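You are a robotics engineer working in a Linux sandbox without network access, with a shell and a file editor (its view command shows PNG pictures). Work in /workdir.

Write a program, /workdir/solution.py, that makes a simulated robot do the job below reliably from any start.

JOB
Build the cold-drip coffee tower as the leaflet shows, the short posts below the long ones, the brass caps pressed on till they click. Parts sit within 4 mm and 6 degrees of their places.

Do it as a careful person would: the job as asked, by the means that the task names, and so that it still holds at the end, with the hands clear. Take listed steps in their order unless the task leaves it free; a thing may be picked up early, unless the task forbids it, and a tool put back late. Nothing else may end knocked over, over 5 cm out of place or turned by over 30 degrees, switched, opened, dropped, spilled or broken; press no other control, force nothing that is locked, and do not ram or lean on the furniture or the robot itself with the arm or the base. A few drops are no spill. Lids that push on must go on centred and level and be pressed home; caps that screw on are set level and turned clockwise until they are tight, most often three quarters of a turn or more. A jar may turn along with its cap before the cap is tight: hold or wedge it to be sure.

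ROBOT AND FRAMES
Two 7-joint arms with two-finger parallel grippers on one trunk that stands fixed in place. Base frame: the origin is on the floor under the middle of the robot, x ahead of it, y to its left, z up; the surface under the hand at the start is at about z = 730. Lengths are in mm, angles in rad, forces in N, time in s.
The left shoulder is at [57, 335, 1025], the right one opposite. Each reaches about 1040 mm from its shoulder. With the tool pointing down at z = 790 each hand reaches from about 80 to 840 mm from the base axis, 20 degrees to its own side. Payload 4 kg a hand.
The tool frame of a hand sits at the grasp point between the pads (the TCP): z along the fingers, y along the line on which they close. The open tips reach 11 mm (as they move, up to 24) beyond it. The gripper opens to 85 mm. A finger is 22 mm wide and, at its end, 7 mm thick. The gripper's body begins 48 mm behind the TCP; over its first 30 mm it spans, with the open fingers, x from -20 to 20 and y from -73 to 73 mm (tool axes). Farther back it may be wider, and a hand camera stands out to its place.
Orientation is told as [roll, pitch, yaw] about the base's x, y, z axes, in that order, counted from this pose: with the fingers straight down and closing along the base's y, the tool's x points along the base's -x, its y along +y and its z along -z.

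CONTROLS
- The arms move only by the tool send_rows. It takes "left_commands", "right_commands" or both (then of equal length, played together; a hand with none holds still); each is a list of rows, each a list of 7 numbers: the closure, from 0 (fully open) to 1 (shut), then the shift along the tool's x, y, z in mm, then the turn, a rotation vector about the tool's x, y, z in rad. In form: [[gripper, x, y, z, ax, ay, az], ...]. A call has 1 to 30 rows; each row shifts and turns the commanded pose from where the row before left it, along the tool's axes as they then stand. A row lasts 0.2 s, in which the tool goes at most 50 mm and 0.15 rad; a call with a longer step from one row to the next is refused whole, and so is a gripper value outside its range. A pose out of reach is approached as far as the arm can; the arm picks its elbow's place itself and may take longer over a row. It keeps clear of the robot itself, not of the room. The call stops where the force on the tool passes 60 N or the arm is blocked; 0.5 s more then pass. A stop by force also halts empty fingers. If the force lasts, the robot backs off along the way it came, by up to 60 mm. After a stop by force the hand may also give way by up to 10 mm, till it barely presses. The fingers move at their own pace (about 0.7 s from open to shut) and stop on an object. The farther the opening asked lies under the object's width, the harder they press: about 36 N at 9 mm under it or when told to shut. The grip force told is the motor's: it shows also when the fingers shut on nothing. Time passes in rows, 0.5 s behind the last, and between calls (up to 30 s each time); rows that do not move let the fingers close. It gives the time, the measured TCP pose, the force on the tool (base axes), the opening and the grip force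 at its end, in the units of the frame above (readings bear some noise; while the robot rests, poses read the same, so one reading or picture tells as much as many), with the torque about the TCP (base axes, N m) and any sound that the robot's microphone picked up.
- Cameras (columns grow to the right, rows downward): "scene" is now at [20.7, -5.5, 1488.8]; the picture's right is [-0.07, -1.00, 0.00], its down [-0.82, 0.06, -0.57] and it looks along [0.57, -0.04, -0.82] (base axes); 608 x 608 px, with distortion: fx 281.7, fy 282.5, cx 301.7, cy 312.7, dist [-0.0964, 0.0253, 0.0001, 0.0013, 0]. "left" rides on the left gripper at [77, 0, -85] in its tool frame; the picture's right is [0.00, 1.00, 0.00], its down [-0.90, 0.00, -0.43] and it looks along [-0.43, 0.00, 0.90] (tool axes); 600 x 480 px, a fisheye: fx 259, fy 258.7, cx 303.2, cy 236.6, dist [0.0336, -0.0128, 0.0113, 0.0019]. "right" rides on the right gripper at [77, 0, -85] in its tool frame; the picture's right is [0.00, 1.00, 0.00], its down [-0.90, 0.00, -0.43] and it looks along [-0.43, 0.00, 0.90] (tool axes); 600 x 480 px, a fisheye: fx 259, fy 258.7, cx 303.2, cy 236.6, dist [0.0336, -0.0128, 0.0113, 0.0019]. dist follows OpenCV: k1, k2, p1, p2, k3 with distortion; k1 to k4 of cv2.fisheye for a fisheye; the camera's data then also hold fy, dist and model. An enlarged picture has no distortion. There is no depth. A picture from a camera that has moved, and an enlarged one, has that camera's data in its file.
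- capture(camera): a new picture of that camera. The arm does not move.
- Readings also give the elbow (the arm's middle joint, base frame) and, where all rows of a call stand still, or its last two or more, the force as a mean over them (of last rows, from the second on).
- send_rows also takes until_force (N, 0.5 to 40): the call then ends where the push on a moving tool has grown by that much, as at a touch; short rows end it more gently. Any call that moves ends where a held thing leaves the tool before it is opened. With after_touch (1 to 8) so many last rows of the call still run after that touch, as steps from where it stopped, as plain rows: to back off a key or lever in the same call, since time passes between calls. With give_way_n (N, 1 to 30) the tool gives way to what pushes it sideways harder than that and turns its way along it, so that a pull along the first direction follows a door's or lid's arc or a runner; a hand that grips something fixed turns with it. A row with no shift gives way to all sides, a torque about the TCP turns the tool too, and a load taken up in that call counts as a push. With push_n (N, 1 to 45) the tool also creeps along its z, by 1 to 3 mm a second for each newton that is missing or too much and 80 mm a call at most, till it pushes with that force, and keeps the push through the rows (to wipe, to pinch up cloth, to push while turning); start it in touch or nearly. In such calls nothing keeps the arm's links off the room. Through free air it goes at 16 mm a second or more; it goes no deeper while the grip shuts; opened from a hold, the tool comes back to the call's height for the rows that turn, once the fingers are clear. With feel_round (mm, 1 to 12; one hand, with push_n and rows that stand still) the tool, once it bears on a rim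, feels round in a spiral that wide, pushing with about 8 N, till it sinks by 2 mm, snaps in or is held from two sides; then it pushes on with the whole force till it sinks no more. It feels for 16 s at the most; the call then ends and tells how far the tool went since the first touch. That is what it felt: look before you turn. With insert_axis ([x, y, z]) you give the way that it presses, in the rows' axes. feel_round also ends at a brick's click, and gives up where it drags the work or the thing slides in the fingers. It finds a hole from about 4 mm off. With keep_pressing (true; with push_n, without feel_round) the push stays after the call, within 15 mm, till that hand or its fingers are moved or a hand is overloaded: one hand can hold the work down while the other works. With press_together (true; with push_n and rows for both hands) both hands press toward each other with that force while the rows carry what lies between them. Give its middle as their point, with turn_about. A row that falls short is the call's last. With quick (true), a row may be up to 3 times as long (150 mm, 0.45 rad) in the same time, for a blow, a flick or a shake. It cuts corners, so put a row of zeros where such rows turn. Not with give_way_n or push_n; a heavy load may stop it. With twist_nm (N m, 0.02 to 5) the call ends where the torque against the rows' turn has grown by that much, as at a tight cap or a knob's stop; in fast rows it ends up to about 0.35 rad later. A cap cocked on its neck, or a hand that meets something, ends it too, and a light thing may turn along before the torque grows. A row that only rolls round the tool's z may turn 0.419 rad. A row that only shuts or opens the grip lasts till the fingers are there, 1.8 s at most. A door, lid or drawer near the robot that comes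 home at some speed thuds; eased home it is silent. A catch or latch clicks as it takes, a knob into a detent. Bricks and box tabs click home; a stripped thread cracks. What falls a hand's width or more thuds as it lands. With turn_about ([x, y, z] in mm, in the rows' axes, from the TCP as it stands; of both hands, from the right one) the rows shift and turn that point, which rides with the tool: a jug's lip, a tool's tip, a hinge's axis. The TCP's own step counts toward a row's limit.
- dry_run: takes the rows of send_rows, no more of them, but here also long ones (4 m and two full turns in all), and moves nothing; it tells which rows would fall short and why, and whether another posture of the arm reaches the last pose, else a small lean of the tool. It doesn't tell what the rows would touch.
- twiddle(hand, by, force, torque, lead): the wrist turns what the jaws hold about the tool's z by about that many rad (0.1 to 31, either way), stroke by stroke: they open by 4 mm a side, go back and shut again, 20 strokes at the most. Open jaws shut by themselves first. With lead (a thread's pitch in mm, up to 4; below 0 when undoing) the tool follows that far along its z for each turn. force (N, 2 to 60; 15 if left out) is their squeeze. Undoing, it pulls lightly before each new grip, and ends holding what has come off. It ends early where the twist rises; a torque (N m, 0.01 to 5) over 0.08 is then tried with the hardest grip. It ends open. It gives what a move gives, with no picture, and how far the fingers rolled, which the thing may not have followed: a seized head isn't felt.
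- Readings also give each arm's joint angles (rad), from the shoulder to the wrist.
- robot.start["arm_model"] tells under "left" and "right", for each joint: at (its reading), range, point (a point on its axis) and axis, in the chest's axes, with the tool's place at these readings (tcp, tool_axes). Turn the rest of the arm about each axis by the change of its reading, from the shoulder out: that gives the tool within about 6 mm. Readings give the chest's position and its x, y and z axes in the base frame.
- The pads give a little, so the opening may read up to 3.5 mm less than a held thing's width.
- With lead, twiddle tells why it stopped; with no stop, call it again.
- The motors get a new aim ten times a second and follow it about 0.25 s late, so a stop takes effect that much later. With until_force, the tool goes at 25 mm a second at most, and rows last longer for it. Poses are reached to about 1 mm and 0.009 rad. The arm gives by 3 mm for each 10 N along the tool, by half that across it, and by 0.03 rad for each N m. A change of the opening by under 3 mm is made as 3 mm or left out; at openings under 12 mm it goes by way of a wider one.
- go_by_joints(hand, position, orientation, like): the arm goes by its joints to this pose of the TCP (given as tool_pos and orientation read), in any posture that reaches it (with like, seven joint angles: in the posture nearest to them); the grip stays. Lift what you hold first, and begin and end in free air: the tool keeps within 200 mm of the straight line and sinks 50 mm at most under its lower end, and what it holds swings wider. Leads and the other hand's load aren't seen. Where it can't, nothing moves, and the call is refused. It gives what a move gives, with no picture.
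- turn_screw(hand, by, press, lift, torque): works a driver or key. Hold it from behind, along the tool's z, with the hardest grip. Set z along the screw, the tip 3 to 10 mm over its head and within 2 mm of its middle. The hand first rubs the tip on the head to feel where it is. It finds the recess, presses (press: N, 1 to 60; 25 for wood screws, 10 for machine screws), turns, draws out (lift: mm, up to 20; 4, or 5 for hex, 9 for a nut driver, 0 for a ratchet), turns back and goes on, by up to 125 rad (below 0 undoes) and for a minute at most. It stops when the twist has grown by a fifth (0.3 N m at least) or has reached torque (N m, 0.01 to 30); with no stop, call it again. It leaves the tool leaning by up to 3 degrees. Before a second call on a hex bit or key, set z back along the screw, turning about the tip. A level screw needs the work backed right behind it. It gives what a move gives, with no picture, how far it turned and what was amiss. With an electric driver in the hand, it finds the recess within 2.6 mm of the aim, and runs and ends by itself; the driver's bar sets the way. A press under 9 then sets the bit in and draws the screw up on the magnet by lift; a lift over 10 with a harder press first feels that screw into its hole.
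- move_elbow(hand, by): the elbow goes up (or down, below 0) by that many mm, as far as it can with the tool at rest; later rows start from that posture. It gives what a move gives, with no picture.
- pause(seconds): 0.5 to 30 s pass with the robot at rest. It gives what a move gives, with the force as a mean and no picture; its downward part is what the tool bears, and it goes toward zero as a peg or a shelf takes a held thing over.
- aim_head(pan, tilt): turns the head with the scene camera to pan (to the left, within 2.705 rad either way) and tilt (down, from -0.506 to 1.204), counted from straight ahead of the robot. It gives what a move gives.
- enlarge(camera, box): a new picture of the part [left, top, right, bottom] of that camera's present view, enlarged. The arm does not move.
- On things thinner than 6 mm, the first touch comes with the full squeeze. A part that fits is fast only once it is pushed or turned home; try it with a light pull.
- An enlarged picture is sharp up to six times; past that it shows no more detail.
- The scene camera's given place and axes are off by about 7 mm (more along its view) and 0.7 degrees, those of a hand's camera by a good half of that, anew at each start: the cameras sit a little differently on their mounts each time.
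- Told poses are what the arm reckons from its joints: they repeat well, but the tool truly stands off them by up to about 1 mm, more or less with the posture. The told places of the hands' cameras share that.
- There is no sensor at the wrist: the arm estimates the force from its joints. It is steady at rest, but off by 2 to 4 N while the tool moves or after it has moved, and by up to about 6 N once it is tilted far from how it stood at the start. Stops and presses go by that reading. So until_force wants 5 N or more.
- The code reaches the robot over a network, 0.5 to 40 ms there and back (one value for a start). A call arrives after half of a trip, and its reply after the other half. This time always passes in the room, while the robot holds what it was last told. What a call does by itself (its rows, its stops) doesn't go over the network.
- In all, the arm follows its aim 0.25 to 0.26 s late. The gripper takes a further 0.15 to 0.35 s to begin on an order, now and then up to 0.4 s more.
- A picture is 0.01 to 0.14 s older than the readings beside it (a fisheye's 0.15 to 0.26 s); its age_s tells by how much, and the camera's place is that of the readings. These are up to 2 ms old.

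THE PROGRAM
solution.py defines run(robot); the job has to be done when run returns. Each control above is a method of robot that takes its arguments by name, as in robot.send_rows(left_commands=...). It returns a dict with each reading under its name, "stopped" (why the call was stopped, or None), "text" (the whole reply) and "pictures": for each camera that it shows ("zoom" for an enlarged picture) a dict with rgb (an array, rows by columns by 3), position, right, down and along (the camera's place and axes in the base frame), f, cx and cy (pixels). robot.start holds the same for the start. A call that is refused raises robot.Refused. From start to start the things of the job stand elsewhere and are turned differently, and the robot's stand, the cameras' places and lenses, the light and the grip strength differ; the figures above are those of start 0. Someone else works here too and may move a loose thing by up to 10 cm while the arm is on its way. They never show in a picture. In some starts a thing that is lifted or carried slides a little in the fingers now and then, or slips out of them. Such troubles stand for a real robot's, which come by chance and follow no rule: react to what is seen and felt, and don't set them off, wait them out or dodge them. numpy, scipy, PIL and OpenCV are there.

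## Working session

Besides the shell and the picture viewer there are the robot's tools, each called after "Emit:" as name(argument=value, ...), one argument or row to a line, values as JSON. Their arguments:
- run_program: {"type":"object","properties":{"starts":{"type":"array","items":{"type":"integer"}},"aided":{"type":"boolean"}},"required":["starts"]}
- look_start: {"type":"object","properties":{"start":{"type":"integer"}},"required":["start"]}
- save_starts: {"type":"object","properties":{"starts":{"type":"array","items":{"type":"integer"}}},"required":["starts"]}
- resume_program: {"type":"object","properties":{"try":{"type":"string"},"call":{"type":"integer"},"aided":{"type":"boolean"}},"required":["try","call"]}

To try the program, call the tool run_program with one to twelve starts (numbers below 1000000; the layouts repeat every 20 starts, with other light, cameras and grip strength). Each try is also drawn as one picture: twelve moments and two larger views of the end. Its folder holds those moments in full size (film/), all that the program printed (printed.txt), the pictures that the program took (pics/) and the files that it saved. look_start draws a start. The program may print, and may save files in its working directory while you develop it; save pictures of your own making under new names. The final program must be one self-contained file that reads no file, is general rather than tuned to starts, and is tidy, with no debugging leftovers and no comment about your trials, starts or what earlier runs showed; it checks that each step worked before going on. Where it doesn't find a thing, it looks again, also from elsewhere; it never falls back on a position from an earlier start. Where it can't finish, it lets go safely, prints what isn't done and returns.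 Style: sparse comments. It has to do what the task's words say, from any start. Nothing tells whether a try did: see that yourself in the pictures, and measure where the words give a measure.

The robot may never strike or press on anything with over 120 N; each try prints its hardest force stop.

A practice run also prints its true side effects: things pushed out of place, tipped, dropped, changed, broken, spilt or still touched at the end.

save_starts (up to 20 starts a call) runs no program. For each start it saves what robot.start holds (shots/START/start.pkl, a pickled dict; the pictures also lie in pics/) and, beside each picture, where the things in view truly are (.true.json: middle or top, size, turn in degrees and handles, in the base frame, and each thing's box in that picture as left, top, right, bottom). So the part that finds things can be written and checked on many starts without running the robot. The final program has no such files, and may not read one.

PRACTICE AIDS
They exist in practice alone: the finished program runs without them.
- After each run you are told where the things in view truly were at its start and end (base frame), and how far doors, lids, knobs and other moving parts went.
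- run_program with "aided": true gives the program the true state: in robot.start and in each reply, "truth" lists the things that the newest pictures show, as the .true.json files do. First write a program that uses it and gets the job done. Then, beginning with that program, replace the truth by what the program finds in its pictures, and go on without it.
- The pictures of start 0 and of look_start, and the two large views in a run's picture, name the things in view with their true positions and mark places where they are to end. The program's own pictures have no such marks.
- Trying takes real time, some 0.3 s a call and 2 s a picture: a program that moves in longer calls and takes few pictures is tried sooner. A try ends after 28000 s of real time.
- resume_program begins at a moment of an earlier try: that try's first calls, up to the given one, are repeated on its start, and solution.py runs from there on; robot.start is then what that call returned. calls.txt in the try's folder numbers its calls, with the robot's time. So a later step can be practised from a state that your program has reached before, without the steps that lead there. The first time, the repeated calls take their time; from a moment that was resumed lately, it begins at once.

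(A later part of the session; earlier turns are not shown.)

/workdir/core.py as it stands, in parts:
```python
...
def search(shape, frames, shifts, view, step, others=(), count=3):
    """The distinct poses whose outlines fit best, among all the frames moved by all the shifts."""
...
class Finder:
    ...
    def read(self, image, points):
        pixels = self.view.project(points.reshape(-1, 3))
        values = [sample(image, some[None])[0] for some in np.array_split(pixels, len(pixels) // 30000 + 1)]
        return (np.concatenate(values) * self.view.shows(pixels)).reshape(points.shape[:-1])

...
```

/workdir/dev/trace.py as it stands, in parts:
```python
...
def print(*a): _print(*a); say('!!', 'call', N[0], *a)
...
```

```bash
cd /workdir && cat src/9_building.py
```

```text
# ---------------------------------------------------------------- building

@dataclass
class Step:
    shape: Shape
    height: float           # of the part's foot over the table
    depth: float            # how far it goes into or over what takes it
    takers: list            # the steps whose parts take it; BASE for the base
    post: int = None        # which of the three post places it has


STEPS = [Step(CARAFE, 20, 4, [BASE]), *[Step(SHORT_POST, 20, 18, [BASE], k) for k in range(3)],
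         Step(SHELF, 120, 28, [1, 2, 3]), Step(CYLINDER, 120, 12, [4]), Step(FILTER, 137, 73, [5]),
         *[Step(LONG_POST, 132, 16, [1 + k], k) for k in range(3)],
         Step(SHELF, 272, 28, [7, 8, 9]), *[Step(CAP, 284, 16, [7 + k], k) for k in range(3)],
         Step(VALVE, 252, 32, [10]), Step(FLASK, 288, 12, [14]), Step(STOPPER, 390, 8, [15])]
ATTEMPTS = 10
# Where a part that sticks is tried next: ahead of the hand and to its left.
PROBES = [(0, 0), (2, 0), (-2, 0), (0, 2), (0, -2), (4, 0), (-4, 0), (2.5, 2.5), (2.5, -2.5), (-2.5, 2.5), (-2.5, -2.5)]


class Builder:
    def __init__(self, robot):
        self.link, self.room = Link(robot), Room()
        self.arms = left, right = [Arm(self.link, name, self.room) for name in ('left', 'right')]
        left.other, right.other = right, left
        self.surveyor = Surveyor(self.link, self.room, self.arms)
        self.built, self.post_places, self.origin = {BASE: self.room.base}, None, []
        self.done = 0

    # ---- taking

    def approach(self, part, seat, attempt):
        """Brings a hand before the part, measures the part from there and gives the plan that holds."""
        if part.rough:
            self.surveyor.inspect(part)
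        for _ in range(4):
            plan, planned = plan_move(self.arms, part, seat, attempt), part.frame
            arm = plan.arm
            arm.travel(plan.posture)
            arm.open_to(plan.grip.opening)
            self.room.confirm(part, *locate(part, arm.look(surround(part, 25)), 20, self.room.standing(part)))
            if np.linalg.norm(rotation_between(planned, part.frame)) < 0.25 \
                    and taking(arm, part, plan.grip, plan.on_part[None])[0][0] < plan.taking_cost + 5:
                return plan
        raise Trouble(f'the {part.shape.name} looks different from each side')

    def take(self, part, plan):
        """Grips the part before the hand and lifts it."""
        arm, grip = plan.arm, plan.grip
        try:
            arm.move(backed(part.frame @ plan.on_part, 25))
            self.room.confirm(part, *settle(part, arm.look(surround(part, 8)), 3, self.room.standing(part)))
            if not arm.glide(part.frame @ plan.on_part, 6, until_force=8):
                raise Trouble(f'the hand met something on its way to the {part.shape.name}')
            arm.open_to(0)
            view = arm.look(surround(part, 8))
            if abs(arm.gap - grip.width) > 6:
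                raise Trouble(f'the fingers did not close on the {part.shape.name}')
            gripped, _ = settle(part, view, 3, [], (1.5, 1.5, 0, 0.005, 0.005, 0.03), (-0.04, 0, 0.04))
            arm.load, arm.grip, arm.hold = part, grip, inverse(view.tool) @ gripped
            self.origin = [] if part.taken else [table_seat(part.frame)]
            part.held = part.taken = True
            arm.move(lifted(arm, part, grip, arm.aim), 8)
            self.check_hold(arm, arm.look(surround(part, 12, arm.tool @ arm.hold)))
        except Trouble:
            if not arm.load:
                part.rough = True
                arm.open_to(grip.opening)
                arm.glide(backed(arm.aim, LEAVE_BACK))
            raise

    def fetch(self, part, seat, attempt):
        """Takes a part for its seat, unless it is on it; if need be, first moves a neighbour or turns the part."""
        for _ in range(5):
            try:
                plan = self.approach(part, seat, attempt)
            except Cornered:
                part.rough = True
                self.set_aside(blocking(self.arms, part, seat), attempt)
                continue
            if seat.holds(part, 4):
                return plan.arm
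            self.take(part, plan)
            if plan.seat is seat:
                return plan.arm
            self.put_down(plan.arm, [plan.seat])
        raise Trouble(f'the {part.shape.name} cannot be taken so that it goes on its seat')

    def set_aside(self, part, attempt):
        plan = self.approach(part, None, attempt)
        self.take(part, plan)
        self.put_down(plan.arm, [plan.seat])

    def check_hold(self, arm, view):
        """Measures how the part sits in the fingers; tells whether it has slid."""
        shape, believed, closing = arm.load.shape, view.tool @ arm.hold, view.tool[:3, 1]
        pinch = carry(view.tool, UP[None] * (tip_reach(arm.gap) - arm.grip.depth))[0]
        level = pose(pinch, turn(2, np.arctan2(-closing[0], closing[1])))
        in_pads, twist = level_grid(14, 1)[:, [0, 2, 1]] @ level[:3, :3].T, 0.02 * shape.flat
        tilts = level @ pose(axes=turn(1, np.arange(-6, 7) * 0.04)) @ inverse(level) @ believed
        slides = [([believed], np.outer(np.arange(15), -UP), (0, 0.5, 2, 0, 0, 0), 0.05),
                  ([believed], in_pads, (2, 0.5, 2, 0.005, 0.01, twist), 0.1),
                  (tilts, in_pads, (2, 0.5, 2, 0.01, 0.04, twist), 0.15)]
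        others = self.room.standing()
        fits = [(believed, rate(shape, believed, [view], others))]
        for frames, shifts, sigmas, doubt in slides:
            frame, fit = refine(shape, search(shape, frames, shifts, view, 1, others)[0], [view], sigmas, level, others)
            fits.append((frame, fit - doubt))
        frame = best_fit(fits)[0]
        arm.hold = inverse(view.tool) @ frame
        return np.abs(carry(frame - believed, shape.balls()[:, :3])).max() > 2

    # ---- setting down

    def aim_at(self, arm, view, goal, seat):
        """The goal, moved by as much as the view shows the takers to stand off their places."""
        held, offsets, missed = Part(arm.load.shape, view.tool @ arm.hold), [], False
        for taker, nominal in seat.takers:
            others = [*self.room.standing(taker), held]
            if len(outline(taker.shape, taker.frame, view, others)[0]) >= 30:
                frame, fit = settle(taker, view, 5, others, (1, 1, 0, 0, 0, 0.01))
                if fit < 0.6 * taker.shape.convincing:
                    missed = True
                else:
                    taker.frame = frame
                    offsets.append(frame[:3, 3] - nominal[:3, 3] if len(seat.takers) > 1
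                                   else (frame @ inverse(nominal) @ goal - goal)[:3, 3])
        if missed and not offsets:
            raise Trouble(f'the seat of the {held.shape.name} is not where it was')
        return shifted(goal, np.mean(offsets, 0) * [1, 1, 0]) if offsets else goal

    def line_up(self, arm, seat):
        """Holds the part just over its seat; gives the pose that it is to reach and how far it is off to the side."""
        part = arm.load
        for _ in range(4):
            cost, q, spins = placing(arm, part, arm.grip, arm.hold, seat)
            k = (cost + 0.5 * np.abs(q - arm.q).max(1)).argmin()
            if not np.isfinite(cost[k]):
                break
            goal = seat.frame @ spun(spins[k])
            tool, posture = peeking(arm, goal, seat, q[k])
            arm.travel(posture, tool)
            round_seat = [seat.mouth + shift for shift in level_grid(20, 20)]
            view = arm.look(np.vstack([surround(part, 6, arm.tool @ arm.hold), *round_seat]))
            if self.check_hold(arm, view):
                continue
            goal = self.aim_at(arm, view, goal, seat)
            arm.move(raised(goal, seat.depth + HOVER) @ inverse(arm.hold))
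            arm.jump(raised(goal, seat.depth + 8) @ inverse(arm.hold), arm.q)
            view = arm.look(surround(part, 10, arm.tool @ arm.hold))
            if not self.check_hold(arm, view):
                return goal, (view.tool @ arm.hold - goal)[:3, 3] * [1, 1, 0]
            arm.move(raised(arm.aim, HOVER))
        raise Trouble(f'the {part.shape.name} does not sit in the fingers as it should')

    def lower(self, arm, seat, goal, miss):
        """Lowers the held part, trying again a little to the side where it sticks; tells whether it is seated."""
        heading = turn(2, np.arctan2(arm.aim[1, 2], arm.aim[0, 2]))
        for probe in PROBES:
            tool = shifted(goal, heading @ [*probe, 0] - 0.7 * miss) @ inverse(arm.hold)
            arm.jump(raised(tool, seat.depth + 4), arm.q)
            arm.glide(raised(tool, -6), 4, until_force=12)
            arm.relax()
            view = arm.look(surround(arm.load, 10, arm.tool @ arm.hold))
            slid = self.check_hold(arm, view)
            height_left = (view.tool @ arm.hold - goal)[2, 3]
            if height_left < min(4, 0.6 * seat.depth):
                return True
            arm.glide(raised(arm.aim, seat.depth + 10 - height_left), 8)
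            if slid:
                return False
        raise Trouble(f'the {arm.load.shape.name} stuck on the way to its seat')

    def set_down(self, arm, seat):
        """Sets the held part on its seat and lets go."""
        part = arm.load
        for _ in range(3):
            goal, miss = self.line_up(arm, seat)
            if self.lower(arm, seat, goal, miss):
                part.frame, part.held, arm.load = goal, False, None
                return arm.open_to(arm.grip.opening)
        raise Trouble(f'the {part.shape.name} keeps sliding in the fingers')

    def withdraw(self, arm, part):
        """Backs the hand away from a part that it has let go, and checks that the part stays."""
        arm.glide(backed(arm.aim, LEAVE_BACK), 10)
        view, others = arm.look(surround(part, 10)), self.room.standing(part)
        frame, fit = refine(part.shape, part.frame, [view], (1, 1, 0, 0, 0, 0.01 * part.shape.flat), others=others)
        self.room.confirm(part, frame, 2 * fit)

    def press_home(self, arm, cap):
        """Presses on a cap with the side of the shut fingers till it clicks."""
        axes, start = arm.aim[:3, :3], arm.aim
        side = -axes[:, 0] * np.sign(axes[2, 0])
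        on_top = pose(cap.frame[:3, 3] + (CAP.height + 0.5) * UP - 11 * side - (tip_reach(0) - 14) * axes[:, 2], axes)
        arm.move(raised(start, CAP.height + 4))
        arm.opening = 0
        arm.move(raised(on_top, 6), 4)
        for force in (30, 40):
            if not self.has_clicked():
                arm.glide(raised(on_top, -force), 2.5, until_force=force)
                arm.relax()
        arm.glide(raised(on_top, 10))
        arm.glide(backed(arm.aim, LEAVE_BACK), 10)
        if not self.has_clicked():
            raise Trouble('the cap did not click')

    def has_clicked(self):
        sounds = [sound for sound in self.link.heard if sound in ('snap', 'click', 'pop')]
        return bool(sounds) and sounds[-1] != 'pop'

    def put_down(self, arm, seats):
        """Sets the load on the first of these seats that the hand can reach, or else on a spare one."""
        part = arm.load
        for seat in seats + sorted(spare_seats(self.room, part), key=lambda seat: seat.cost):
            if placing(arm, part, arm.grip, arm.hold, seat)[0].min() < np.inf:
                self.set_down(arm, seat)
                part.rough = is_lying(seat.frame)
                return arm.glide(backed(arm.aim, LEAVE_BACK), 10)
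        raise Trouble(f'there is no seat for the {part.shape.name}')

    def lay_down(self, arm):
        """Lowers a load onto a free spot, however it sits in the fingers, and lets go there."""
        part, balls = arm.load, moved_balls(arm.hold, arm.load.shape.balls())
        axes = [leaning(*angles) for angles in product(SPINS[::2], (0, 0.4, 0.8, 1.1), (np.pi, 0))]
        spots = [seat.frame[:3, 3] * [1, 1, 0] for seat in spare_seats(self.room, part)]
        tools = np.array([pose(spot, axes) for spot in spots]).reshape(-1, 4, 4)
        tools = raised(tools, TABLE_Z + 30 - (carry(tools, balls[:, :3])[..., 2] - balls[:, 3]).min(-1))
        cost, q = path_costs(arm, np.stack([tools, raised(tools, -30)], 1), hand_balls(FULL_GAP), arm.obstacles())
        cost += carry(tools @ arm.hold, UP[None] * part.shape.height / 2)[:, 0, 2]
        if not np.isfinite(cost).any():
            raise Trouble(f'there is no room to put the {part.shape.name} down')
        arm.travel(q[cost.argmin()])
        arm.glide(raised(arm.aim, -50), 4, until_force=8)
        arm.relax()
        part.frame, part.held, part.lost, arm.load = arm.tool @ arm.hold, False, True, None
        arm.open_to(arm.gap + 14)
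        arm.glide(backed(arm.aim, LEAVE_BACK), 10)

    def put_back(self):
        """Sets what a hand holds where it came from, or else on a free spot of the table."""
        for arm, seats in product(self.arms, (self.origin, [])):
            with suppress(Trouble):
                if arm.load:
                    self.put_down(arm, seats)
        for arm in self.arms:
            if arm.load:
                self.lay_down(arm)

    # ---- the steps

    def nominal(self, number):
        """Where a step's part belongs, given the base as it now stands."""
        if number is BASE:
            return self.room.base.frame
        step = STEPS[number]
        return self.room.base.frame @ pose(UP * step.height + (0 if step.post is None else self.post_places[step.post]))

    def seat_for(self, number):
        step, frame = STEPS[number], self.nominal(number)
        on_pins = step.shape is SHELF or step.post is not None
        rim = circle(5 if on_pins else step.shape.hull[0][0], step.depth, 8)[0]
        mouth = np.vstack([rim + place for place in POST_PLACES]) if step.shape is SHELF else rim
        return Seat(frame, step.depth, [(self.built[k], self.nominal(k)) for k in step.takers], carry(frame, mouth))

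    def choose(self, shape, seat, attempt):
        """A loose part of this shape: one on the seat, else one that was dropped, else the farthest."""
        loose = [p for p in self.room.parts if p.shape is shape and not p.built]
        for part in [p for p in loose if p.lost and (p.taken or all(other.lost for other in loose))][:1]:
            self.surveyor.hunt(part)
        found = sorted([p for p in loose if not p.lost], key=lambda p: (not p.taken, -p.frame[0, 3]))
        if not found:
            raise Trouble(f'the {shape.name} is nowhere to be seen')
        return next((p for p in found if seat.holds(p, 15)), found[attempt // 3 % len(found)])

    def do_step(self, number, attempt):
        if attempt:
            self.recover()
        seat = self.seat_for(number)
        part = self.choose(STEPS[number].shape, seat, attempt)
        arm = self.fetch(part, seat, attempt)
        try:
            if arm.load:
                self.link.heard = []
                self.set_down(arm, seat)
            (self.press_home if part.shape is CAP else self.withdraw)(arm, part)
        except Trouble:
            if part.lost and apart(part.frame, seat.frame) < 15:
                self.room.put(part, seat.frame, rough=True)
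            raise
        part.built, self.built[number] = True, part

    def recover(self):
        """Lets things come to rest, frees the hands and looks at the table and the tower again."""
        self.link.call('pause', seconds=1.5)
        base, was_holding = self.room.base.frame, any(arm.load for arm in self.arms)
        self.put_back()
        self.surveyor.find_base()
        if was_holding or self.room.base.frame is not base:
            self.surveyor.measure_base()

    def get_ready(self, attempt):
        for arm in self.arms if self.room.table is None else ():
            arm.jump(forward(arm.side, arm.rest)[0], arm.rest)
        self.surveyor.get_ready()
        self.post_places = POST_PLACES[np.argsort(-carry(self.room.base.frame, POST_PLACES)[:, 0])]
        if any(part.lost for part in self.room.parts):
            with suppress(Trouble):
                self.surveyor.survey(self.room.parts)

    def build(self):
        persist(self.get_ready)
        while self.done < len(STEPS):
            persist(partial(self.do_step, self.done))
            self.done += 1

    def stand_clear(self):
        """Puts back what a hand still holds and takes the hands away."""
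        for action in (self.put_back, *[arm.park for arm in self.arms]):
            with suppress(Trouble):
                action()


def persist(action):
    """Tries an action till it works, telling it how many attempts have failed."""
    for attempt in range(ATTEMPTS):
        try:
            return action(attempt)
        except Trouble as trouble:
            print(f'Trouble: {trouble}.')
    raise Trouble(f'{ATTEMPTS} attempts at a step failed')


def run(robot):
    builder = Builder(robot)
    try:
        builder.build()
        print('The tower is built.')
    except Trouble as trouble:
        print(f'Stopped: {trouble}. Not in place:', ', '.join(step.shape.name for step in STEPS[builder.done:]))
    builder.stand_clear()
```

```bash
cd /workdir && cat src/6_robot.py && cat lg.sh ev.sh
```

```text
# ---------------------------------------------------------------- driving the arms

SWIVELS = (-0.7, -0.35, 0.0, 0.3, 0.6, 0.9)


class Link:
    """The robot and its latest readings."""

    def __init__(self, robot):
        self.robot, self.now, self.cameras = robot, dict(robot.start), dict(robot.start['pictures'])
        self.heard = []

    def call(self, control, **arguments):
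        try:
            reply = getattr(self.robot, control)(**arguments)
        except self.robot.Refused as refusal:
            raise Refusal(f'{control} was refused: {refusal}')
        self.now.update(reply)
        self.heard += re.findall(r'\w+', ' '.join(re.findall(r'heard:(.*)', reply['text'])))
        return reply

    def capture(self, camera):
        return self.call('capture', camera=camera)['pictures'][camera]

    def enlarge(self, camera, centre, size):
        """A square enlargement, moved as far as needed to lie within the camera's picture."""
        whole = np.array(self.cameras[camera]['rgb'].shape[1::-1])
        size = min(size, whole.min())
        corner = np.clip(centre - size / 2, 0, whole - size)
        box = [int(v) for v in (*corner, *(corner + size))]
        return self.call('enlarge', camera=camera, box=box)['pictures']['zoom']


class Arm:
    def __init__(self, link, name, room):
        self.link, self.name, self.room, self.other = link, name, room, None
        self.side = 1 if name == 'left' else -1
        self.rest = np.array([-0.2 if name == 'left' else 0.05, 0.2, 0, 1.25, 0, 0.7, 1.2])
        self.fix, self.calibrated = np.zeros(6), False
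        self.mounts = [inverse(self.tool) @ View(link.cameras[name], self.fix).told]
        self.aim, self.opening = self.tool, FULL_GAP
        self.load = self.hold = self.grip = None        # the part in the fingers, its pose in the tool frame, its grip

    def reading(self, what):
        return np.array(self.link.now[f'{self.name}_{what}'], float)

    @property
    def tool(self):
        axes = Rotation.from_euler('xyz', self.reading('orientation')).as_matrix() @ FINGERS_DOWN
        return pose(self.reading('tool_pos'), axes)

    @property
    def q(self):
        return self.reading('joint angles')

    @property
    def gap(self):
        return float(self.reading('finger_gap'))

    @property
    def mount(self):
        """The camera's told pose in the tool frame, averaged over all pictures."""
        mean = np.mean(self.mounts, 0)
        return pose(mean[:3, 3], Rotation.from_matrix(mean[:3, :3]).as_matrix())

    def balls(self):
        return hand_balls(self.gap, self.load and moved_balls(self.hold, self.load.shape.balls()))

    def obstacles(self, *but, top=True):
        """The room and the other arm in its rest posture."""
        tool, joints = forward(self.other.side, self.other.rest)
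        hand = np.vstack([BODY_BALLS[BODY_BALLS[:, 3] > 21], [(0, y, -30, 55) for y in (-25, 25)]])
        return self.room.obstacles(*but, arms=np.vstack([moved_balls(tool, hand), np.c_[link_balls(joints)]]), top=top)

    def postures(self, paths, obstacles, near=None):
        """For each path of tool poses the cost and joint angles of the best posture along it."""
        swivel, sign = (values.reshape(-1, 1, 1) for values in np.meshgrid(SWIVELS, (1, -1)))
        q = backward(self.side, np.broadcast_to(paths, (len(sign), *paths.shape)), swivel, sign)
        cost = (awkwardness(q) + 1.5 * (swivel - 0.1) ** 2 + 0.5 * (sign < 0)).max(-1)
        cost[~(np.abs(np.diff(q, axis=-2)).sum(-2).max(-1) < 1.2)] = np.inf
        fit = np.isfinite(cost)
        if fit.any():
            room = obstacles.link_clearance(forward(self.side, q[fit])[1]).min(-1)
            cost[fit] += np.where(room > 15, np.maximum(0, 45 - room) / 4, np.inf) \
                + 0.3 * np.abs(q[fit][:, 0] - self.rest) @ [1, 1, 1, 0, 1, 0, 0.5]
            cost[fit] += 0 if near is None else 8 * np.abs(q[fit][:, 0] - near).max(1)
        best = cost.argmin(0), np.arange(len(paths))
        return cost[best], np.nan_to_num(q[best])

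    def check_load(self):
        if self.load and (self.gap < 4 or 'left the tool' in str(self.link.now.get('stopped'))):
            part, self.load = self.load, None
            part.frame, part.held, part.lost = self.tool @ self.hold, False, True
            raise Trouble(f'the {part.shape.name} slipped out of the fingers')

    def jump(self, tool, like, splits=4):
        """One move by the joints; one that is refused is made in halves, and a short one by rows."""
        angles = Rotation.from_matrix(tool[:3, :3] @ FINGERS_DOWN).as_euler('xyz')
        try:
            reply = self.link.call('go_by_joints', hand=self.name, position=tool[:3, 3].tolist(),
                                   orientation=angles.tolist(), like=like.tolist())
        except Refusal:
            if np.abs(like - self.q).max() < 0.2:
                return self.move(tool)
            if not splits:
                raise
            halfway = (self.q + like) / 2
            self.jump(forward(self.side, halfway)[0], halfway, splits - 1)
            return self.jump(tool, like, splits - 1)
        self.aim = self.tool if reply['stopped'] else tool
        self.check_load()
        if reply['stopped']:
            raise Trouble(f'the {self.name} arm was stopped: {reply["stopped"]}')

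    def travel(self, goal, tool=None):
        """Goes to a posture along a clear route."""
        self.other.park()
        self.follow(goal, tool)

    def follow(self, goal, tool=None):
        route = find_route(self.side, self.q, goal, self.balls(), self.obstacles(), self.rest, self.load is not None)
        legs = [q for a, b in zip(route, route[1:]) for q in short_legs(self.side, a, b)]
        for q in legs:
            self.jump(tool if q is legs[-1] and tool is not None else forward(self.side, q)[0], q)

    def park(self):
        if np.abs(self.q - self.rest).max() > 0.15:
            self.follow(self.rest)

    def rows(self, steps, **options):
        rows = [[1 - self.opening / FULL_GAP, *map(float, step)] for step in steps]
        return self.link.call('send_rows', **{f'{self.name}_commands': rows}, **options)

    def glide(self, goal, stride=15.0, **options):
        """Moves straight to a tool pose; tells whether it got there without a stop."""
        shift, swing = goal[:3, 3] - self.aim[:3, 3], rotation_between(self.aim, goal)
        count = int(min(max(np.linalg.norm(shift) / stride, np.linalg.norm(swing) / 0.06) + 1, 30))
        axes = [self.aim[:3, :3] @ Rotation.from_rotvec(swing * k / count).as_matrix() for k in range(count)]
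        reply = self.rows([np.r_[shift @ a, swing] / count for a in axes], **options)
        self.aim = self.tool if reply['stopped'] else goal
        self.check_load()
        return not reply['stopped']

    def move(self, goal, stride=15.0):
        if not self.glide(goal, stride):
            raise Trouble(f'the {self.name} hand met something')

    def relax(self):
        """Stops pressing on whatever the hand bears on."""
        self.glide(self.tool)

    def open_to(self, gap):
        self.opening = float(np.clip(gap, 0, FULL_GAP))
        self.rows(np.zeros((1, 6)))

    def look(self, points=None, settle=True):
        """A view from the hand's camera, enlarged to the given points; its tool is the hand's exact pose."""
        if settle:
            time.sleep(0.5)
        if points is None:
            picture = self.link.capture(self.name)
        else:
            whole = View(self.link.cameras[self.name], self.fix)
            whole.frame = self.tool @ self.mount @ nudge(self.fix)
            pixels = np.clip(whole.project(points), 0, whole.image.shape[1::-1])
            low, high = pixels.min(0), pixels.max(0)
            picture = self.link.enlarge(self.name, (low + high) / 2, max(*(high - low), 100))
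        view = View(picture, self.fix, moved_balls(self.tool, finger_balls(self.gap)))
        self.mounts.append(inverse(self.tool) @ view.told)
        view.tool = view.told @ inverse(self.mount)
        self.check_load()
        return view


def surround(part, margin, frame=None):
    """Points round a part, to frame a picture of it."""
    rims = [circle(radius + margin, z, 30)[0]
            for radius, low, high in part.shape.hull for z in (low - margin / 2, high + margin / 2)]
    return carry(part.frame if frame is None else frame, np.vstack(rims))


def calibrate(sightings, sigmas, part_sigma):
    """The camera's fix that best explains sightings (view, part, pose as seen); the parts are moved too."""
    parts = list({part: 0 for _, part, _ in sightings})
    marks = []
    for view, part, seen in sightings:
        points, tangents = outline(part.shape, seen, view, spacing=20)
        pixels, normals = in_picture(view, seen, points, tangents)
        marks.append((view, parts.index(part), points, pixels, normals, view.scale(seen[:3, 3])))

    def placed(x, k):
        dx, dy, yaw = x[6 + 3 * k:9 + 3 * k] * part_sigma
        return shifted(parts[k].frame, [dx, dy, 0]) @ spun(yaw / 60)

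    def misses(x):
        for view, k, points, pixels, normals, scale in marks:
            view.frame = view.told @ nudge(x[:6] * sigmas)
            yield ((view.project(carry(placed(x, k), points)) - pixels) * normals).sum(1) / scale

    def costs(x, slack):
        softened = [miss / (1 + (miss / slack) ** 2) ** 0.25 * 15 / len(miss) ** 0.5 for miss in misses(x)]
        return np.concatenate([x] + softened)

    x = np.zeros(6 + 3 * len(parts))
    for slack in (10, 0.4):
        x = least_squares(costs, x, args=(slack,)).x
    error = np.median(np.abs(np.concatenate(list(misses(x)))))
    return x[:6] * sigmas, {part: placed(x, k) for k, part in enumerate(parts)}, error


#!/bin/bash
# lg.sh RUN FROM TO : compact log between two call numbers
awk -v a=$2 -v b=$3 '{ if (match($0,/#[0-9]+/)) n=substr($0,RSTART+1,RLENGTH-1)+0; if (n>=a && n<=b) print }' runs/$1/log.txt | grep -v "STOCK .s \[\]" | sed 's/STOP the force on the tool changed.*/TOUCH/; s/  */ /g; s/\[ /[/g; s/\. / /g; s/\.\]/]/g; s/-0 /0 /g; s/-0\]/0]/g; s/ t[0-9]* / /' | cut -c1-${4:-170}
#!/bin/bash
# ev.sh RUN... : events
for r in "$@"; do echo "== $r"; grep -E "^!!|^END|SLID|TRUE new|STOCK|Error|STOP [^t]|STOP the [^f]" runs/$r/log.txt | grep -v "STOCK .*s \[\]" | grep -v "STOCK .s \['drip valve[^,]*\]$" | sed 's/  */ /g; s/\[ /[/g; s/\. / /g; s/\.\]/]/g; s/{.*//' | cut -c1-150; done
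```

```bash
cd /workdir && ls runs | grep 031; grep -n "PRESS\|PUSH\|AFTER" runs/031_start116/log.txt | cut -c1-900
```

```text
031_start115
031_start116
031_start117
031_start118
031_start119
031_start120
031_start121
031_start122
435:!! PRESS True [(8, 14, 1.5)]
473:!! PRESS True [(8, 14, 0.3)]
546:!! PRESS True [(8, 18, 2.3), (10, 20, 2.3), (12, 22, 2.2), (14, 24, 1.5)]
549:!! PUSH clock: 1057.8 | left_tool_pos: [566.5, 69.8, 1055.5] | left_orientation: [-0.115, 1.302, 1.19] | left_ft_force: [-2.7, -1.7, 45.4] | left_mean force: [-2.52, -1.87, 40.9] | left_wrist_torque: [-0.56, 0.33, -0.01] | left_finger_gap: 0.0 | left_grasp_force: 32.1 | left_joint angles: [-0.293, 0.916, -0.496, 1.257, -0.887, 1.457, 2.086] | left_elbow: [376.0, 432.0, 1283.1] | right_tool_pos: [712.6, -296.0, 1306.0] | right_orientation: [0.957, 0.312, -1.731] | right_ft_force: [-1.3, 0.7, -0.3] | right_mean force: [-1.23, 0.73, -0.29] | right_wrist_torque: [-0.03, -0.25, -0.29] | right_finger_gap: 85.3 | right_grasp_force: 0.0 | right_joint angles: [0.033, 0.201, -0.021, 1.248, 0.002, 0.703, 1.196] | right_elbow: [144.1, -332.9, 143
550:!! AFTER [-2.8 -1.8 45.3] [-0.6 -4.6  0.8]
```

```bash
cd /workdir && sed -n 500,600p runs/031_start116/log.txt | sed 's/STOP the force on the tool changed.*/TOUCH/; s/  */ /g; s/\[ /[/g; s/\. / /g; s/\.\]/]/g' | cut -c1-190
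```

```text
 #444 t953 l rows1 [0 0 0] at [539.6 398.9 757.4] F [-3 -0 2] gap 32.8 g0 
 SEATED brass cap left -0.2 off nominal [0 0]
 #445 t955 l rows7 [-0 -0 -60] at [554.6 399.1 815.4] F [0 1 1] gap 32.8 g0 
 #446 t958 l joints at [552.9 409.8 838.9] F [0 -1 2] gap 32.8 g0 
 #447 t959 l rows1 [0 0 0] at [553.4 409.5 838.4] F [0 -2 1] gap 85.3 g0 
 #449 t963 l joints at [456 538.5 811.3] F [-3 -2 3] gap 85.3 g0 
 #450 t964 l rows1 [0 0 0] at [456 538.3 811.3] F [-4 -2 4] gap 85.3 g0 
 #452 t967 l joints at [589.6 572.1 922.9] F [-3 0 2] gap 85.3 g0 
 #453 t970 l joints at [701.7 458.3 1305.7] F [-6 0 0] gap 85.3 g0 
 #454 t977 r joints at [676 175.5 1366.2] F [-2 -3 -1] gap 85.3 g0 
 #455 t981 r joints at [456.8 259.5 812.2] F [-2 -2 1] gap 85.3 g0 
 #456 t982 r rows1 [0 0 0] at [456.2 259.9 811.9] F [-1 -2 1] gap 85.3 g0 
 !! PIN [448, 451, 457] 19s 448 brass cap [549.1 397.9 739.4] moved [-0.3 -1.3 -0 ] rot [-0.1 4.5 2.5] 0.67 ERR [-126.1 385.4 -287.6] tilt 0/85
PLAN brass cap [549 398 739] left cost 8.9 w19 lean 70 head 2 1s
 #458 t998 r joints at [586.5 108.5 1274.7] F [-1 -1 -0] gap 85.3 g0 
 #459 t1001 r joints at [713.5 -296.3 1305.7] F [-1 1 1] gap 85.3 g0 
 #460 t1005 l joints at [505.8 395.9 836.1] F [-2 -1 -0] gap 85.3 g0 
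 #461 t1006 l rows1 [0 0 0] at [505.9 396 836.3] F [-2 -2 -0] gap 30.9 g0 
 locate 462 brass cap [548.2 397.6 739.4] moved [-0.9 -0.3 0 ] rot [-0 -0 -0.2] 0.97 ERR [-127 385.1 -287.6] tilt 0/85
 #463 t1009 l rows4 [0.8 -0.1 54.8] at [520.2 396.5 782.7] F [-2 -0 1] gap 30.9 g0 
 settle 464 brass cap [548.2 397.4 739.4] moved [-0.1 -0.2 0 ] rot [-0 0 -0.3] 0.96 ERR [-127 385 -287.6] tilt 0/85
 #465 t1012 l rows5 [0.1 -0.1 25 ] [8] at [526.5 396.9 759.1] F [-2 -0 1] gap 30.9 g0 
 #466 t1013 l rows1 [0 0 0] at [526.5 397.1 759.1] F [-2 -0 1] gap 18.5 g42 
 settle 467 brass cap [548.2 397.6 739.5] moved [0 0.2 0.1] rot [0 -0.4 -1.3] 0.96 ERR [-127 385.4 -287.6] tilt 0/86
 #468 t1016 l rows8 [-16 -0 -57.8] at [526.9 397.3 819 ] F [-0 0 1] gap 18.5 g42 
 hold 469 brass cap [548.3 398.1 798.8] moved [0 0 0] rot [-0 -0 -0] 0.99 0.99 0.99 0.99 ERR [-126.9 386 -228.2] tilt 0/86
 #470 t1030 l joints at [497.1 309.4 863.3] F [-1 0 2] gap 18.5 g41 
 #471 t1033 l joints at [553.3 116.5 1087.1] F [-2 -2 2] gap 18.5 g42 
 #472 t1035 l joints at [570.3 76.7 1074 ] F [-4 -2 4] gap 18.5 g42 
 hold 473 brass cap [565.4 60.3 1051.2] moved [0 0 -0] rot [-0 0 0] 0.95 0.95 0.97 0.95 ERR [-96.5 48.3 36.4] tilt 0/0
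 settle 473 long post [565.4 68.4 862 ] moved [0.3 1 0 ] rot [0 0 0] 0.70 ERR [0.4 2.4 0 ] tilt 0/0
 #474 t1037 l rows1 [-2.9 2.2 -8.2] at [569.7 85.6 1074.3] F [-3 -2 4] gap 18.5 g42 
 #475 t1038 l joints at [569.8 85.5 1060.1] F [-3 -2 5] gap 18.5 g41 
 hold 476 brass cap [565.4 69 1037.2] moved [0 -0 0] rot [-0 0 0] 0.93 0.93 0.93 0.90 ERR [-96.6 57 22.4] tilt 0/0
 #477 t1040 l joints at [569.8 85.7 1056.2] F [-3 -1 5] gap 18.5 g41 
 #478 t1042 l rows7 [-24.5 -0.5 8.7] [12] at [569.9 85.1 1038.3] F [-5 -2 16] gap 18.5 g42 
 #479 t1042 l rows1 [7.2 0.2 -2.3] at [569.8 85 1038.6] F [-5 -3 6] gap 18.5 g42 
 hold 480 brass cap [565.3 68 1016 ] moved [0 0 0] rot [0 -0 0] 0.97 0.97 0.97 0.98 ERR [-96.7 56.3 1.3] tilt 0/1
 #481 t1045 l rows1 [0 0 0] at [569.8 85.5 1038 ] F [-6 -3 3] gap 31.3 g0 
 SEATED brass cap left 1.6 off nominal [0.1 0.3]
 #482 t1046 l rows3 [28.9 0.4 -9.8] at [570.8 85.3 1068.9] F [-2 -2 2] gap 31.3 g0 
 #483 t1047 l rows4 [-4.1 -0.2 13 ] at [567.8 74.2 1060.8] F [-0 -1 4] gap 0.0 g31 
 #484 t1049 l rows6 [-13.3 -0.2 4.5] at [566.7 73 1057 ] F [-2 -2 22] gap 0.0 g32 
 #485 t1050 l rows1 [-1.9 -0 0.6] at [567.1 73.5 1057 ] F [-2 -2 23] gap 0.0 g31 
 #486 t1051 l rows1 [-1.9 -0 0.6] at [567 72.9 1056.9] F [-2 -2 26] gap 0.0 g32 
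 #487 t1051 l rows1 [-1.9 -0 0.6] at [567.2 72.8 1056.2] F [-2 -2 28] gap 0.0 g32 ['heard: snap']
!! PRESS True [(8, 18, 2.3), (10, 20, 2.3), (12, 22, 2.2), (14, 24, 1.5)]
 #488 t1052 l rows2 [15.2 -0.3 -3.4] at [567.3 73.7 1056.8] F [-1 -3 4] gap 0.0 g32 
 #489 t1058 l rows25 [0 0 0] [45] at [566.5 69.8 1055.5] F [-3 -2 45] gap 0.0 g32 
!! PUSH clock: 1057.8 | left_tool_pos: [566.5, 69.8, 1055.5] | left_orientation: [-0.115, 1.302, 1.19] | left_ft_force: [-2.7, -1.7, 45.4] | left_mean force: [-2.52, -1.87, 40.9] | left_wris
!! AFTER [-2.8 -1.8 45.3] [-0.6 -4.6 0.8]
 #491 t1060 l rows2 [7.6 0.4 -7 ] at [567.7 75.1 1056.3] F [-2 -5 32] gap 0.0 g32 
 #492 t1062 l rows6 [-0 -0 -60] at [582.7 132 1058.2] F [-2 -2 2] gap 0.0 g31 
STATE 14 call 492 real 1978
PLAN drip valve [587 -390 736] right cost 10.5 w52 lean 25 head 0 1s
 #493 t1065 l joints at [677.1 272.9 1071.8] F [-3 -1 2] gap 0.0 g31 
 #494 t1067 l joints at [701.8 458.7 1305.6] F [-2 2 -2] gap 0.0 g31 
 #495 t1071 r joints at [546.8 -390.8 863.5] F [1 1 0] gap 85.3 g0 
 #496 t1072 r rows1 [0 0 0] at [546.8 -390.7 863.5] F [1 1 1] gap 64.5 g0 
 TRUE new place #497 round shelf [607 33 1013] tilt 9 from nearest 24
 TRUE new place #497 long post [572 80 947] tilt 7 from nearest 16
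 TRUE new place #497 long post [570 -27 961] tilt 7 from nearest 22
 TRUE new place #497 long post [668 24 947] tilt 7 from nearest 13
 TRUE new place #497 round shelf [599 15 857] tilt 1 from nearest 3
 TRUE new place #497 coffee filter [598 15 910] tilt 1 from nearest 4
 TRUE new place #497 brass cap [672 33 1028] tilt 7 from nearest 23
 locate 497 drip valve [583.8 -391.3 736 ] moved [-3 -0.8 0 ] rot [0 0 0] 0.95 ERR [0.8 -1.3 0 ] tilt 0/0
 #498 t1075 r rows4 [-2.7 0.8 53.7] at [566.7 -391.7 813.2] F [-0 1 1] gap 64.5 g0 
 settle 499 drip valve [583.9 -391 736 ] moved [0.1 0.2 0 ] rot [0 0 0] 0.95 ERR [0.9 -1 0 ] tilt 0/0
 #500 t1077 r rows5 [0.1 -0.2 25.1] [8] at [577.4 -391.1 791 ] F [-0 1 2] gap 64.5 g0 
 #501 t1079 r rows1 [0 0 0] at [577.4 -391.5 791.6] F [-0 1 1] gap 50.4 g42 
 settle 502 drip valve [583.7 -391.8 736 ] moved [-0.2 -0.8 0 ] rot [-0.1 -0.2 -2.3] 0.90 ERR [0.6 -0.8 0 ] tilt 0/0
 #503 t1082 r rows8 [25.4 0 -54.4] at [578.2 -391.5 851.3] F [-0 0 -2] gap 50.4 g41 
 hold 504 drip valve [584.1 -391.7 795.3] moved [0 -0 0] rot [0 -0 0] 0.94 0.94 0.94 0.94 ERR [0.1 -0.7 0.3] tilt 0/0
 #505 t1097 r joints at [562.2 -343.9 838.5] F [0 0 -2] gap 50.4 g42 
 #506 t1101 r joints at [634.6 -128.7 1106.1] F [0 1 -3] gap 50.4 g42 
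 #507 t1102 r joints at [570.1 -34.7 1132 ] F [-0 -1 -1] gap 50.4 g42 
 hold 508 drip valve [573.2 -29.8 1075.8] moved [0 0 0] rot [-0 0 -0] 0.94 0.94 0.85 0.85 ERR [0.2 -0.9 -0.2] tilt 0/0
 settle 508 round shelf [597.7 9.5 1002 ] moved [0.1 -2.8 0 ] rot [0 0 -0] 0.22 ERR [-9.3 -23.5 -5 ] tilt 9/0
!! call 508 Trouble: the seat of the drip valve is not where it was.
STATE 14_1 call 508 real 2064
 #510 t1121 r joints at [593.1 -154.9 1116.5] F [0 0 -1] gap 50.4 g41 
 #511 t1125 r joints at [566.5 -338.5 862.8] F [-1 1 -1] gap 50.4 g42 
 #512 t1126 r joints at [547.1 -391.6 847.3] F [-0 1 -0] gap 50.4 g41 
 hold 513 drip valve [553.9 -391.1 791.9] moved [0 0 0] rot [-0 -0 0] 0.94 0.94 0.94 0.94 ERR [0.9 -1.1 -0.1] tilt 0/0
 #514 t1128 r rows3 [27.6 1.1 12.7] at [577.4 -390.9 847 ] F [-1 0 -2] gap 50.4 g41 
 #515 t1129 r joints at [577.8 -391.1 833.2] F [-1 0 0] gap 50.4 g41 
 hold 516 drip valve [584.1 -391.4 777.7] moved [0 0 0] rot [0 0 0] 0.94 0.94 0.94 0.94 ERR [0.1 -1.4 -0.3] tilt 0/0
 #517 t1132 r joints at [577.1 -390.8 829.9] F [-0 1 -1] gap 50.4 g42 
 #518 t1135 r rows12 [-18.4 0 40 ] [12] at [578.1 -391 791.6] F [-1 0 1] gap 50.4 g42 TOUCH
 #519 t1136 r rows1 [0 0 0] at [578.1 -391 791.6] F [-1 0 1] gap 50.4 g41 
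 hold 520 drip valve [584.4 -391.1 735.8] moved [-0 -0 -0] rot [0 -0 -0] 0.91 0.91 0.86 0.87 ERR [0.4 -1 -0.2] tilt 0/0
 #521 t1139 r rows1 [0 0 0] at [578.2 -391 791.7] F [-0 0 2] gap 64.0 g0 
 SEATED drip valve left 0.0 off nominal [0 0]
 #522 t1141 r rows7 [0 -0 -60] at [552.5 -391.7 846 ] F [0 0 0] gap 64.0 g0 
 #523 t1145 r joints at [713.5 -295.8 1306.2] F [-1 -0 -0] gap 64.0 g0 
 SCENE 533
 STOCK 1s []
 #534 t1158 l joints at [578 171.1 920.4] F [-4 -0 2] gap 0.0 g30 
 #535 t1159 l joints at [474 85.8 909.6] F [-4 1 1] gap 0.0 g31 
 locate 536 tower base [596.6 13 730 ] moved [-1 0.2 0 ] rot [0 0 -0.7] 0.86 ERR [-1.4 1 41 ] tilt 0/0
```

```bash
cd /workdir && for r in runs/02[5-8]_* runs/030_*; do grep -A5 -E "\[(30|40)\] at" $r/log.txt | sed 's/STOP the force on the tool changed.*heard/TOUCH heard/; s/STOP the force on the tool changed.*/TOUCH/; s/  */ /g; s/\[ /[/g; s/\. / /g; s/\.\]/]/g' | cut -c1-140 ; done > /tmp/press.txt; wc -l /tmp/press.txt; head -40 /tmp/press.txt; python3 - <<'E'
import re,numpy as np
L=open('/tmp/press.txt').read().split('\n')
f=[]
for i,l in enumerate(L):
    if re.search(r'rows\d \[-?0 -?0 -60\]',l):
        m=re.search(r'F \[(.*?)\]',L[i-1]); 
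        if m: f.append([float(v) for v in m.group(1).split()])
f=np.array(f);print(len(f),f.min(0),f.max(0))
E
```

```text
641 /tmp/press.txt
 #354 t745 l rows15 [-33.8 -0.2 12.4] [30] at [601.3 2 1057.2] F [-1 3 3] gap 0.0 g21 TOUCH heard: snap']
 #355 t746 l rows1 [0 0 0] at [601.4 2.2 1057.2] F [-1 3 3] gap 0.0 g21 
 #356 t747 l rows1 [6.6 0.8 -4.4] at [601.2 4.3 1063.1] F [-0 2 -1] gap 0.0 g24 
 #357 t749 l rows6 [0 0 -60] at [617.5 58.9 1084.7] F [-0 2 0] gap 0.0 g24 
STATE 12 call 357 real 1481
PLAN brass cap [382 319 739] left cost 35.8 w19 lean 105 head 162 SPARE [555 256] tilt 90 4s
--
 #385 t817 l rows15 [-33.8 -0.3 12.4] [30] at [505.1 60.1 1056.9] F [-3 2 0] gap 0.0 g24 TOUCH heard: snap']
 #386 t818 l rows1 [0 0 0] at [505.1 60.4 1056.9] F [-3 2 -0] gap 0.0 g24 
 #387 t819 l rows1 [7.1 0.9 -3.9] at [504.2 62.1 1065 ] F [-2 2 -1] gap 0.0 g24 
 #388 t821 l rows7 [-0 0 -60] at [505.7 118.8 1086.1] F [-1 1 -1] gap 0.0 g24 
STATE 13 call 388 real 1636
PLAN brass cap [333 56 739] right cost 24.6 w19 lean 70 head -36 0s
--
 #465 t1024 l rows15 [-33.9 0.3 12 ] [30] at [500.1 -52.7 1056.7] F [-2 2 2] gap 0.0 g21 TOUCH heard: snap']
 #466 t1024 l rows1 [0 0 0] at [500 -52.5 1056.6] F [-2 2 2] gap 0.0 g21 
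 #467 t1025 l rows1 [6.6 -0.7 -6 ] at [499.6 -48.5 1064 ] F [-3 2 -0] gap 0.0 g25 
 #468 t1027 l rows7 [-0 0 -60] at [471.6 0.7 1083.9] F [-1 1 -0] gap 0.0 g26 
STATE 14 call 468 real 1998
PLAN drip valve [454 -419 736] right cost 15.0 w52 lean 15 head -30 1s
 #376 t769 l rows15 [-33.9 -0.1 12.2] [30] at [662.4 -27 1056.1] F [-1 1 -1] gap 0.0 g27 TOUCH heard: snap']
 #377 t770 l rows1 [0 0 0] at [662.4 -27 1056 ] F [-1 1 0] gap 0.0 g23 
 #378 t771 l rows1 [7.6 0.2 -4.8] at [661.6 -25 1063.9] F [-0 1 -1] gap 0.0 g27 
 #379 t772 l rows6 [-0 0 -60] at [661.2 32 1085.1] F [-1 0 -2] gap 0.0 g27 
STATE 12 call 379 real 1507
PLAN brass cap [556 338 739] left cost 11.9 w19 lean 70 head 17 0s
--
 #405 t833 l rows15 [-33.9 0.3 12.1] [30] at [606.2 66.6 1056.6] F [-2 1 0] gap 0.0 g23 TOUCH heard: snap']
 #406 t834 l rows1 [0 0 0] at [606.1 66.8 1056.5] F [-1 1 0] gap 0.0 g23 
 #407 t834 l rows1 [6.9 1.7 -5.6] at [604.3 70.3 1063.9] F [-1 0 -2] gap 0.0 g26 
 #408 t836 l rows6 [-0 -0 -60] at [617.8 126.1 1084.2] F [-1 -0 -1] gap 0.0 g26 
STATE 13 call 408 real 1654
PLAN brass cap [531 436 739] left cost 8.4 w19 lean 70 head 35 0s
--
 #436 t899 l rows15 [-34 -0.1 11.9] [30] at [549.5 -29.9 1056.6] F [-2 2 2] gap 0.0 g23 TOUCH heard: snap']
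 #437 t900 l rows1 [0 0 0] at [549.5 -29.7 1056.5] F [-2 2 2] gap 0.0 g23 
 #438 t900 l rows1 [7.1 -0.1 -4.9] at [548.9 -27.6 1063.6] F [-1 1 -2] gap 0.0 g26 
 #439 t902 l rows7 [0 0 -60] at [533.2 27.4 1084.3] F [-1 1 -2] gap 0.0 g27 
STATE 14 call 439 real 1793
PLAN drip valve [616 -402 730] right cost 1.7 w52 lean 25 head -59 1s
95 [-4. -4. -4.] [3. 4. 4.]grep: runs/026_start66/log.txt: No such file or directory
grep: runs/027_start66/log.txt: No such file or directory
```

```bash
cd /workdir && ./ev.sh 031_start118 | tail -40; ./ev.sh 031_start120 | tail -20
```

```text
!! call 351 Trouble: the long post is not where it was.
 STOCK 4s ['long post LOST']
 STOCK 4s ['long post LOST']
 STOCK 2s ['long post LOST']
 STOCK 3s ['long post LOST']
 STOCK 2s ['long post LOST']
 STOCK 2s ['long post LOST']
 STOCK 2s ['long post LOST']
 STOCK 2s ['long post LOST']
 STOCK 2s ['long post LOST']
 STOCK 2s ['long post [598 -473 740] lying']
!! call 419 Trouble: the long post is not where it was.
 STOCK 6s ['long post LOST']
 STOCK 2s ['long post LOST']
 STOCK 2s ['long post LOST']
 STOCK 2s ['long post LOST']
 STOCK 3s ['long post LOST']
 STOCK 2s ['long post LOST']
 STOCK 1s ['long post LOST']
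 STOCK 1s ['long post LOST']
 STOCK 2s ['long post LOST']
 STOCK 1s ['long post LOST']
 STOCK 2s ['long post LOST']
 STOCK 1s ['long post LOST']
!! call 509 Trouble: the long post is nowhere to be seen.
 STOCK 2s ['long post LOST']
 STOCK 5s ['long post LOST']
 STOCK 4s ['long post LOST']
 STOCK 4s ['long post LOST']
 STOCK 4s ['long post LOST']
 STOCK 5s ['long post LOST']
 STOCK 1s ['long post LOST']
 STOCK 1s ['long post LOST']
 STOCK 3s ['long post LOST']
 STOCK 1s ['long post [605 -450 740] lying']
!! call 592 Trouble: the fingers did not close on the long post.
!! call 633 Trouble: the fingers did not close on the long post.
!! call 680 Trouble: the long post looks different from each side.
!! call 680 Stopped: 7 attempts at a step failed Not in place: long post, round shelf, brass cap, brass cap, brass cap, drip valve, water flask, flask
END real 2989 clock 1893.9 
 STOCK 1s ['brass cap LOST']
 STOCK 1s ['brass cap LOST']
 STOCK 1s ['brass cap LOST']
!! call 1102 Trouble: the brass cap is nowhere to be seen.
 STOCK 2s ['brass cap LOST']
 STOCK 2s ['brass cap LOST']
 STOCK 1s ['brass cap LOST']
 STOCK 1s ['brass cap LOST']
 STOCK 1s ['brass cap LOST']
 STOCK 1s ['brass cap LOST']
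 STOCK 1s ['brass cap LOST']
 STOCK 1s ['brass cap LOST']
 STOCK 1s ['brass cap LOST']
 STOCK 1s ['brass cap LOST']
 STOCK 1s ['brass cap LOST']
 STOCK 1s ['brass cap LOST']
 STOCK 1s ['brass cap LOST']
!! call 1179 Trouble: the brass cap is nowhere to be seen.
!! call 1179 Stopped: 7 attempts at a step failed Not in place: brass cap, drip valve, water flask, flask stopper
END real 4674 clock 3383.2 
```

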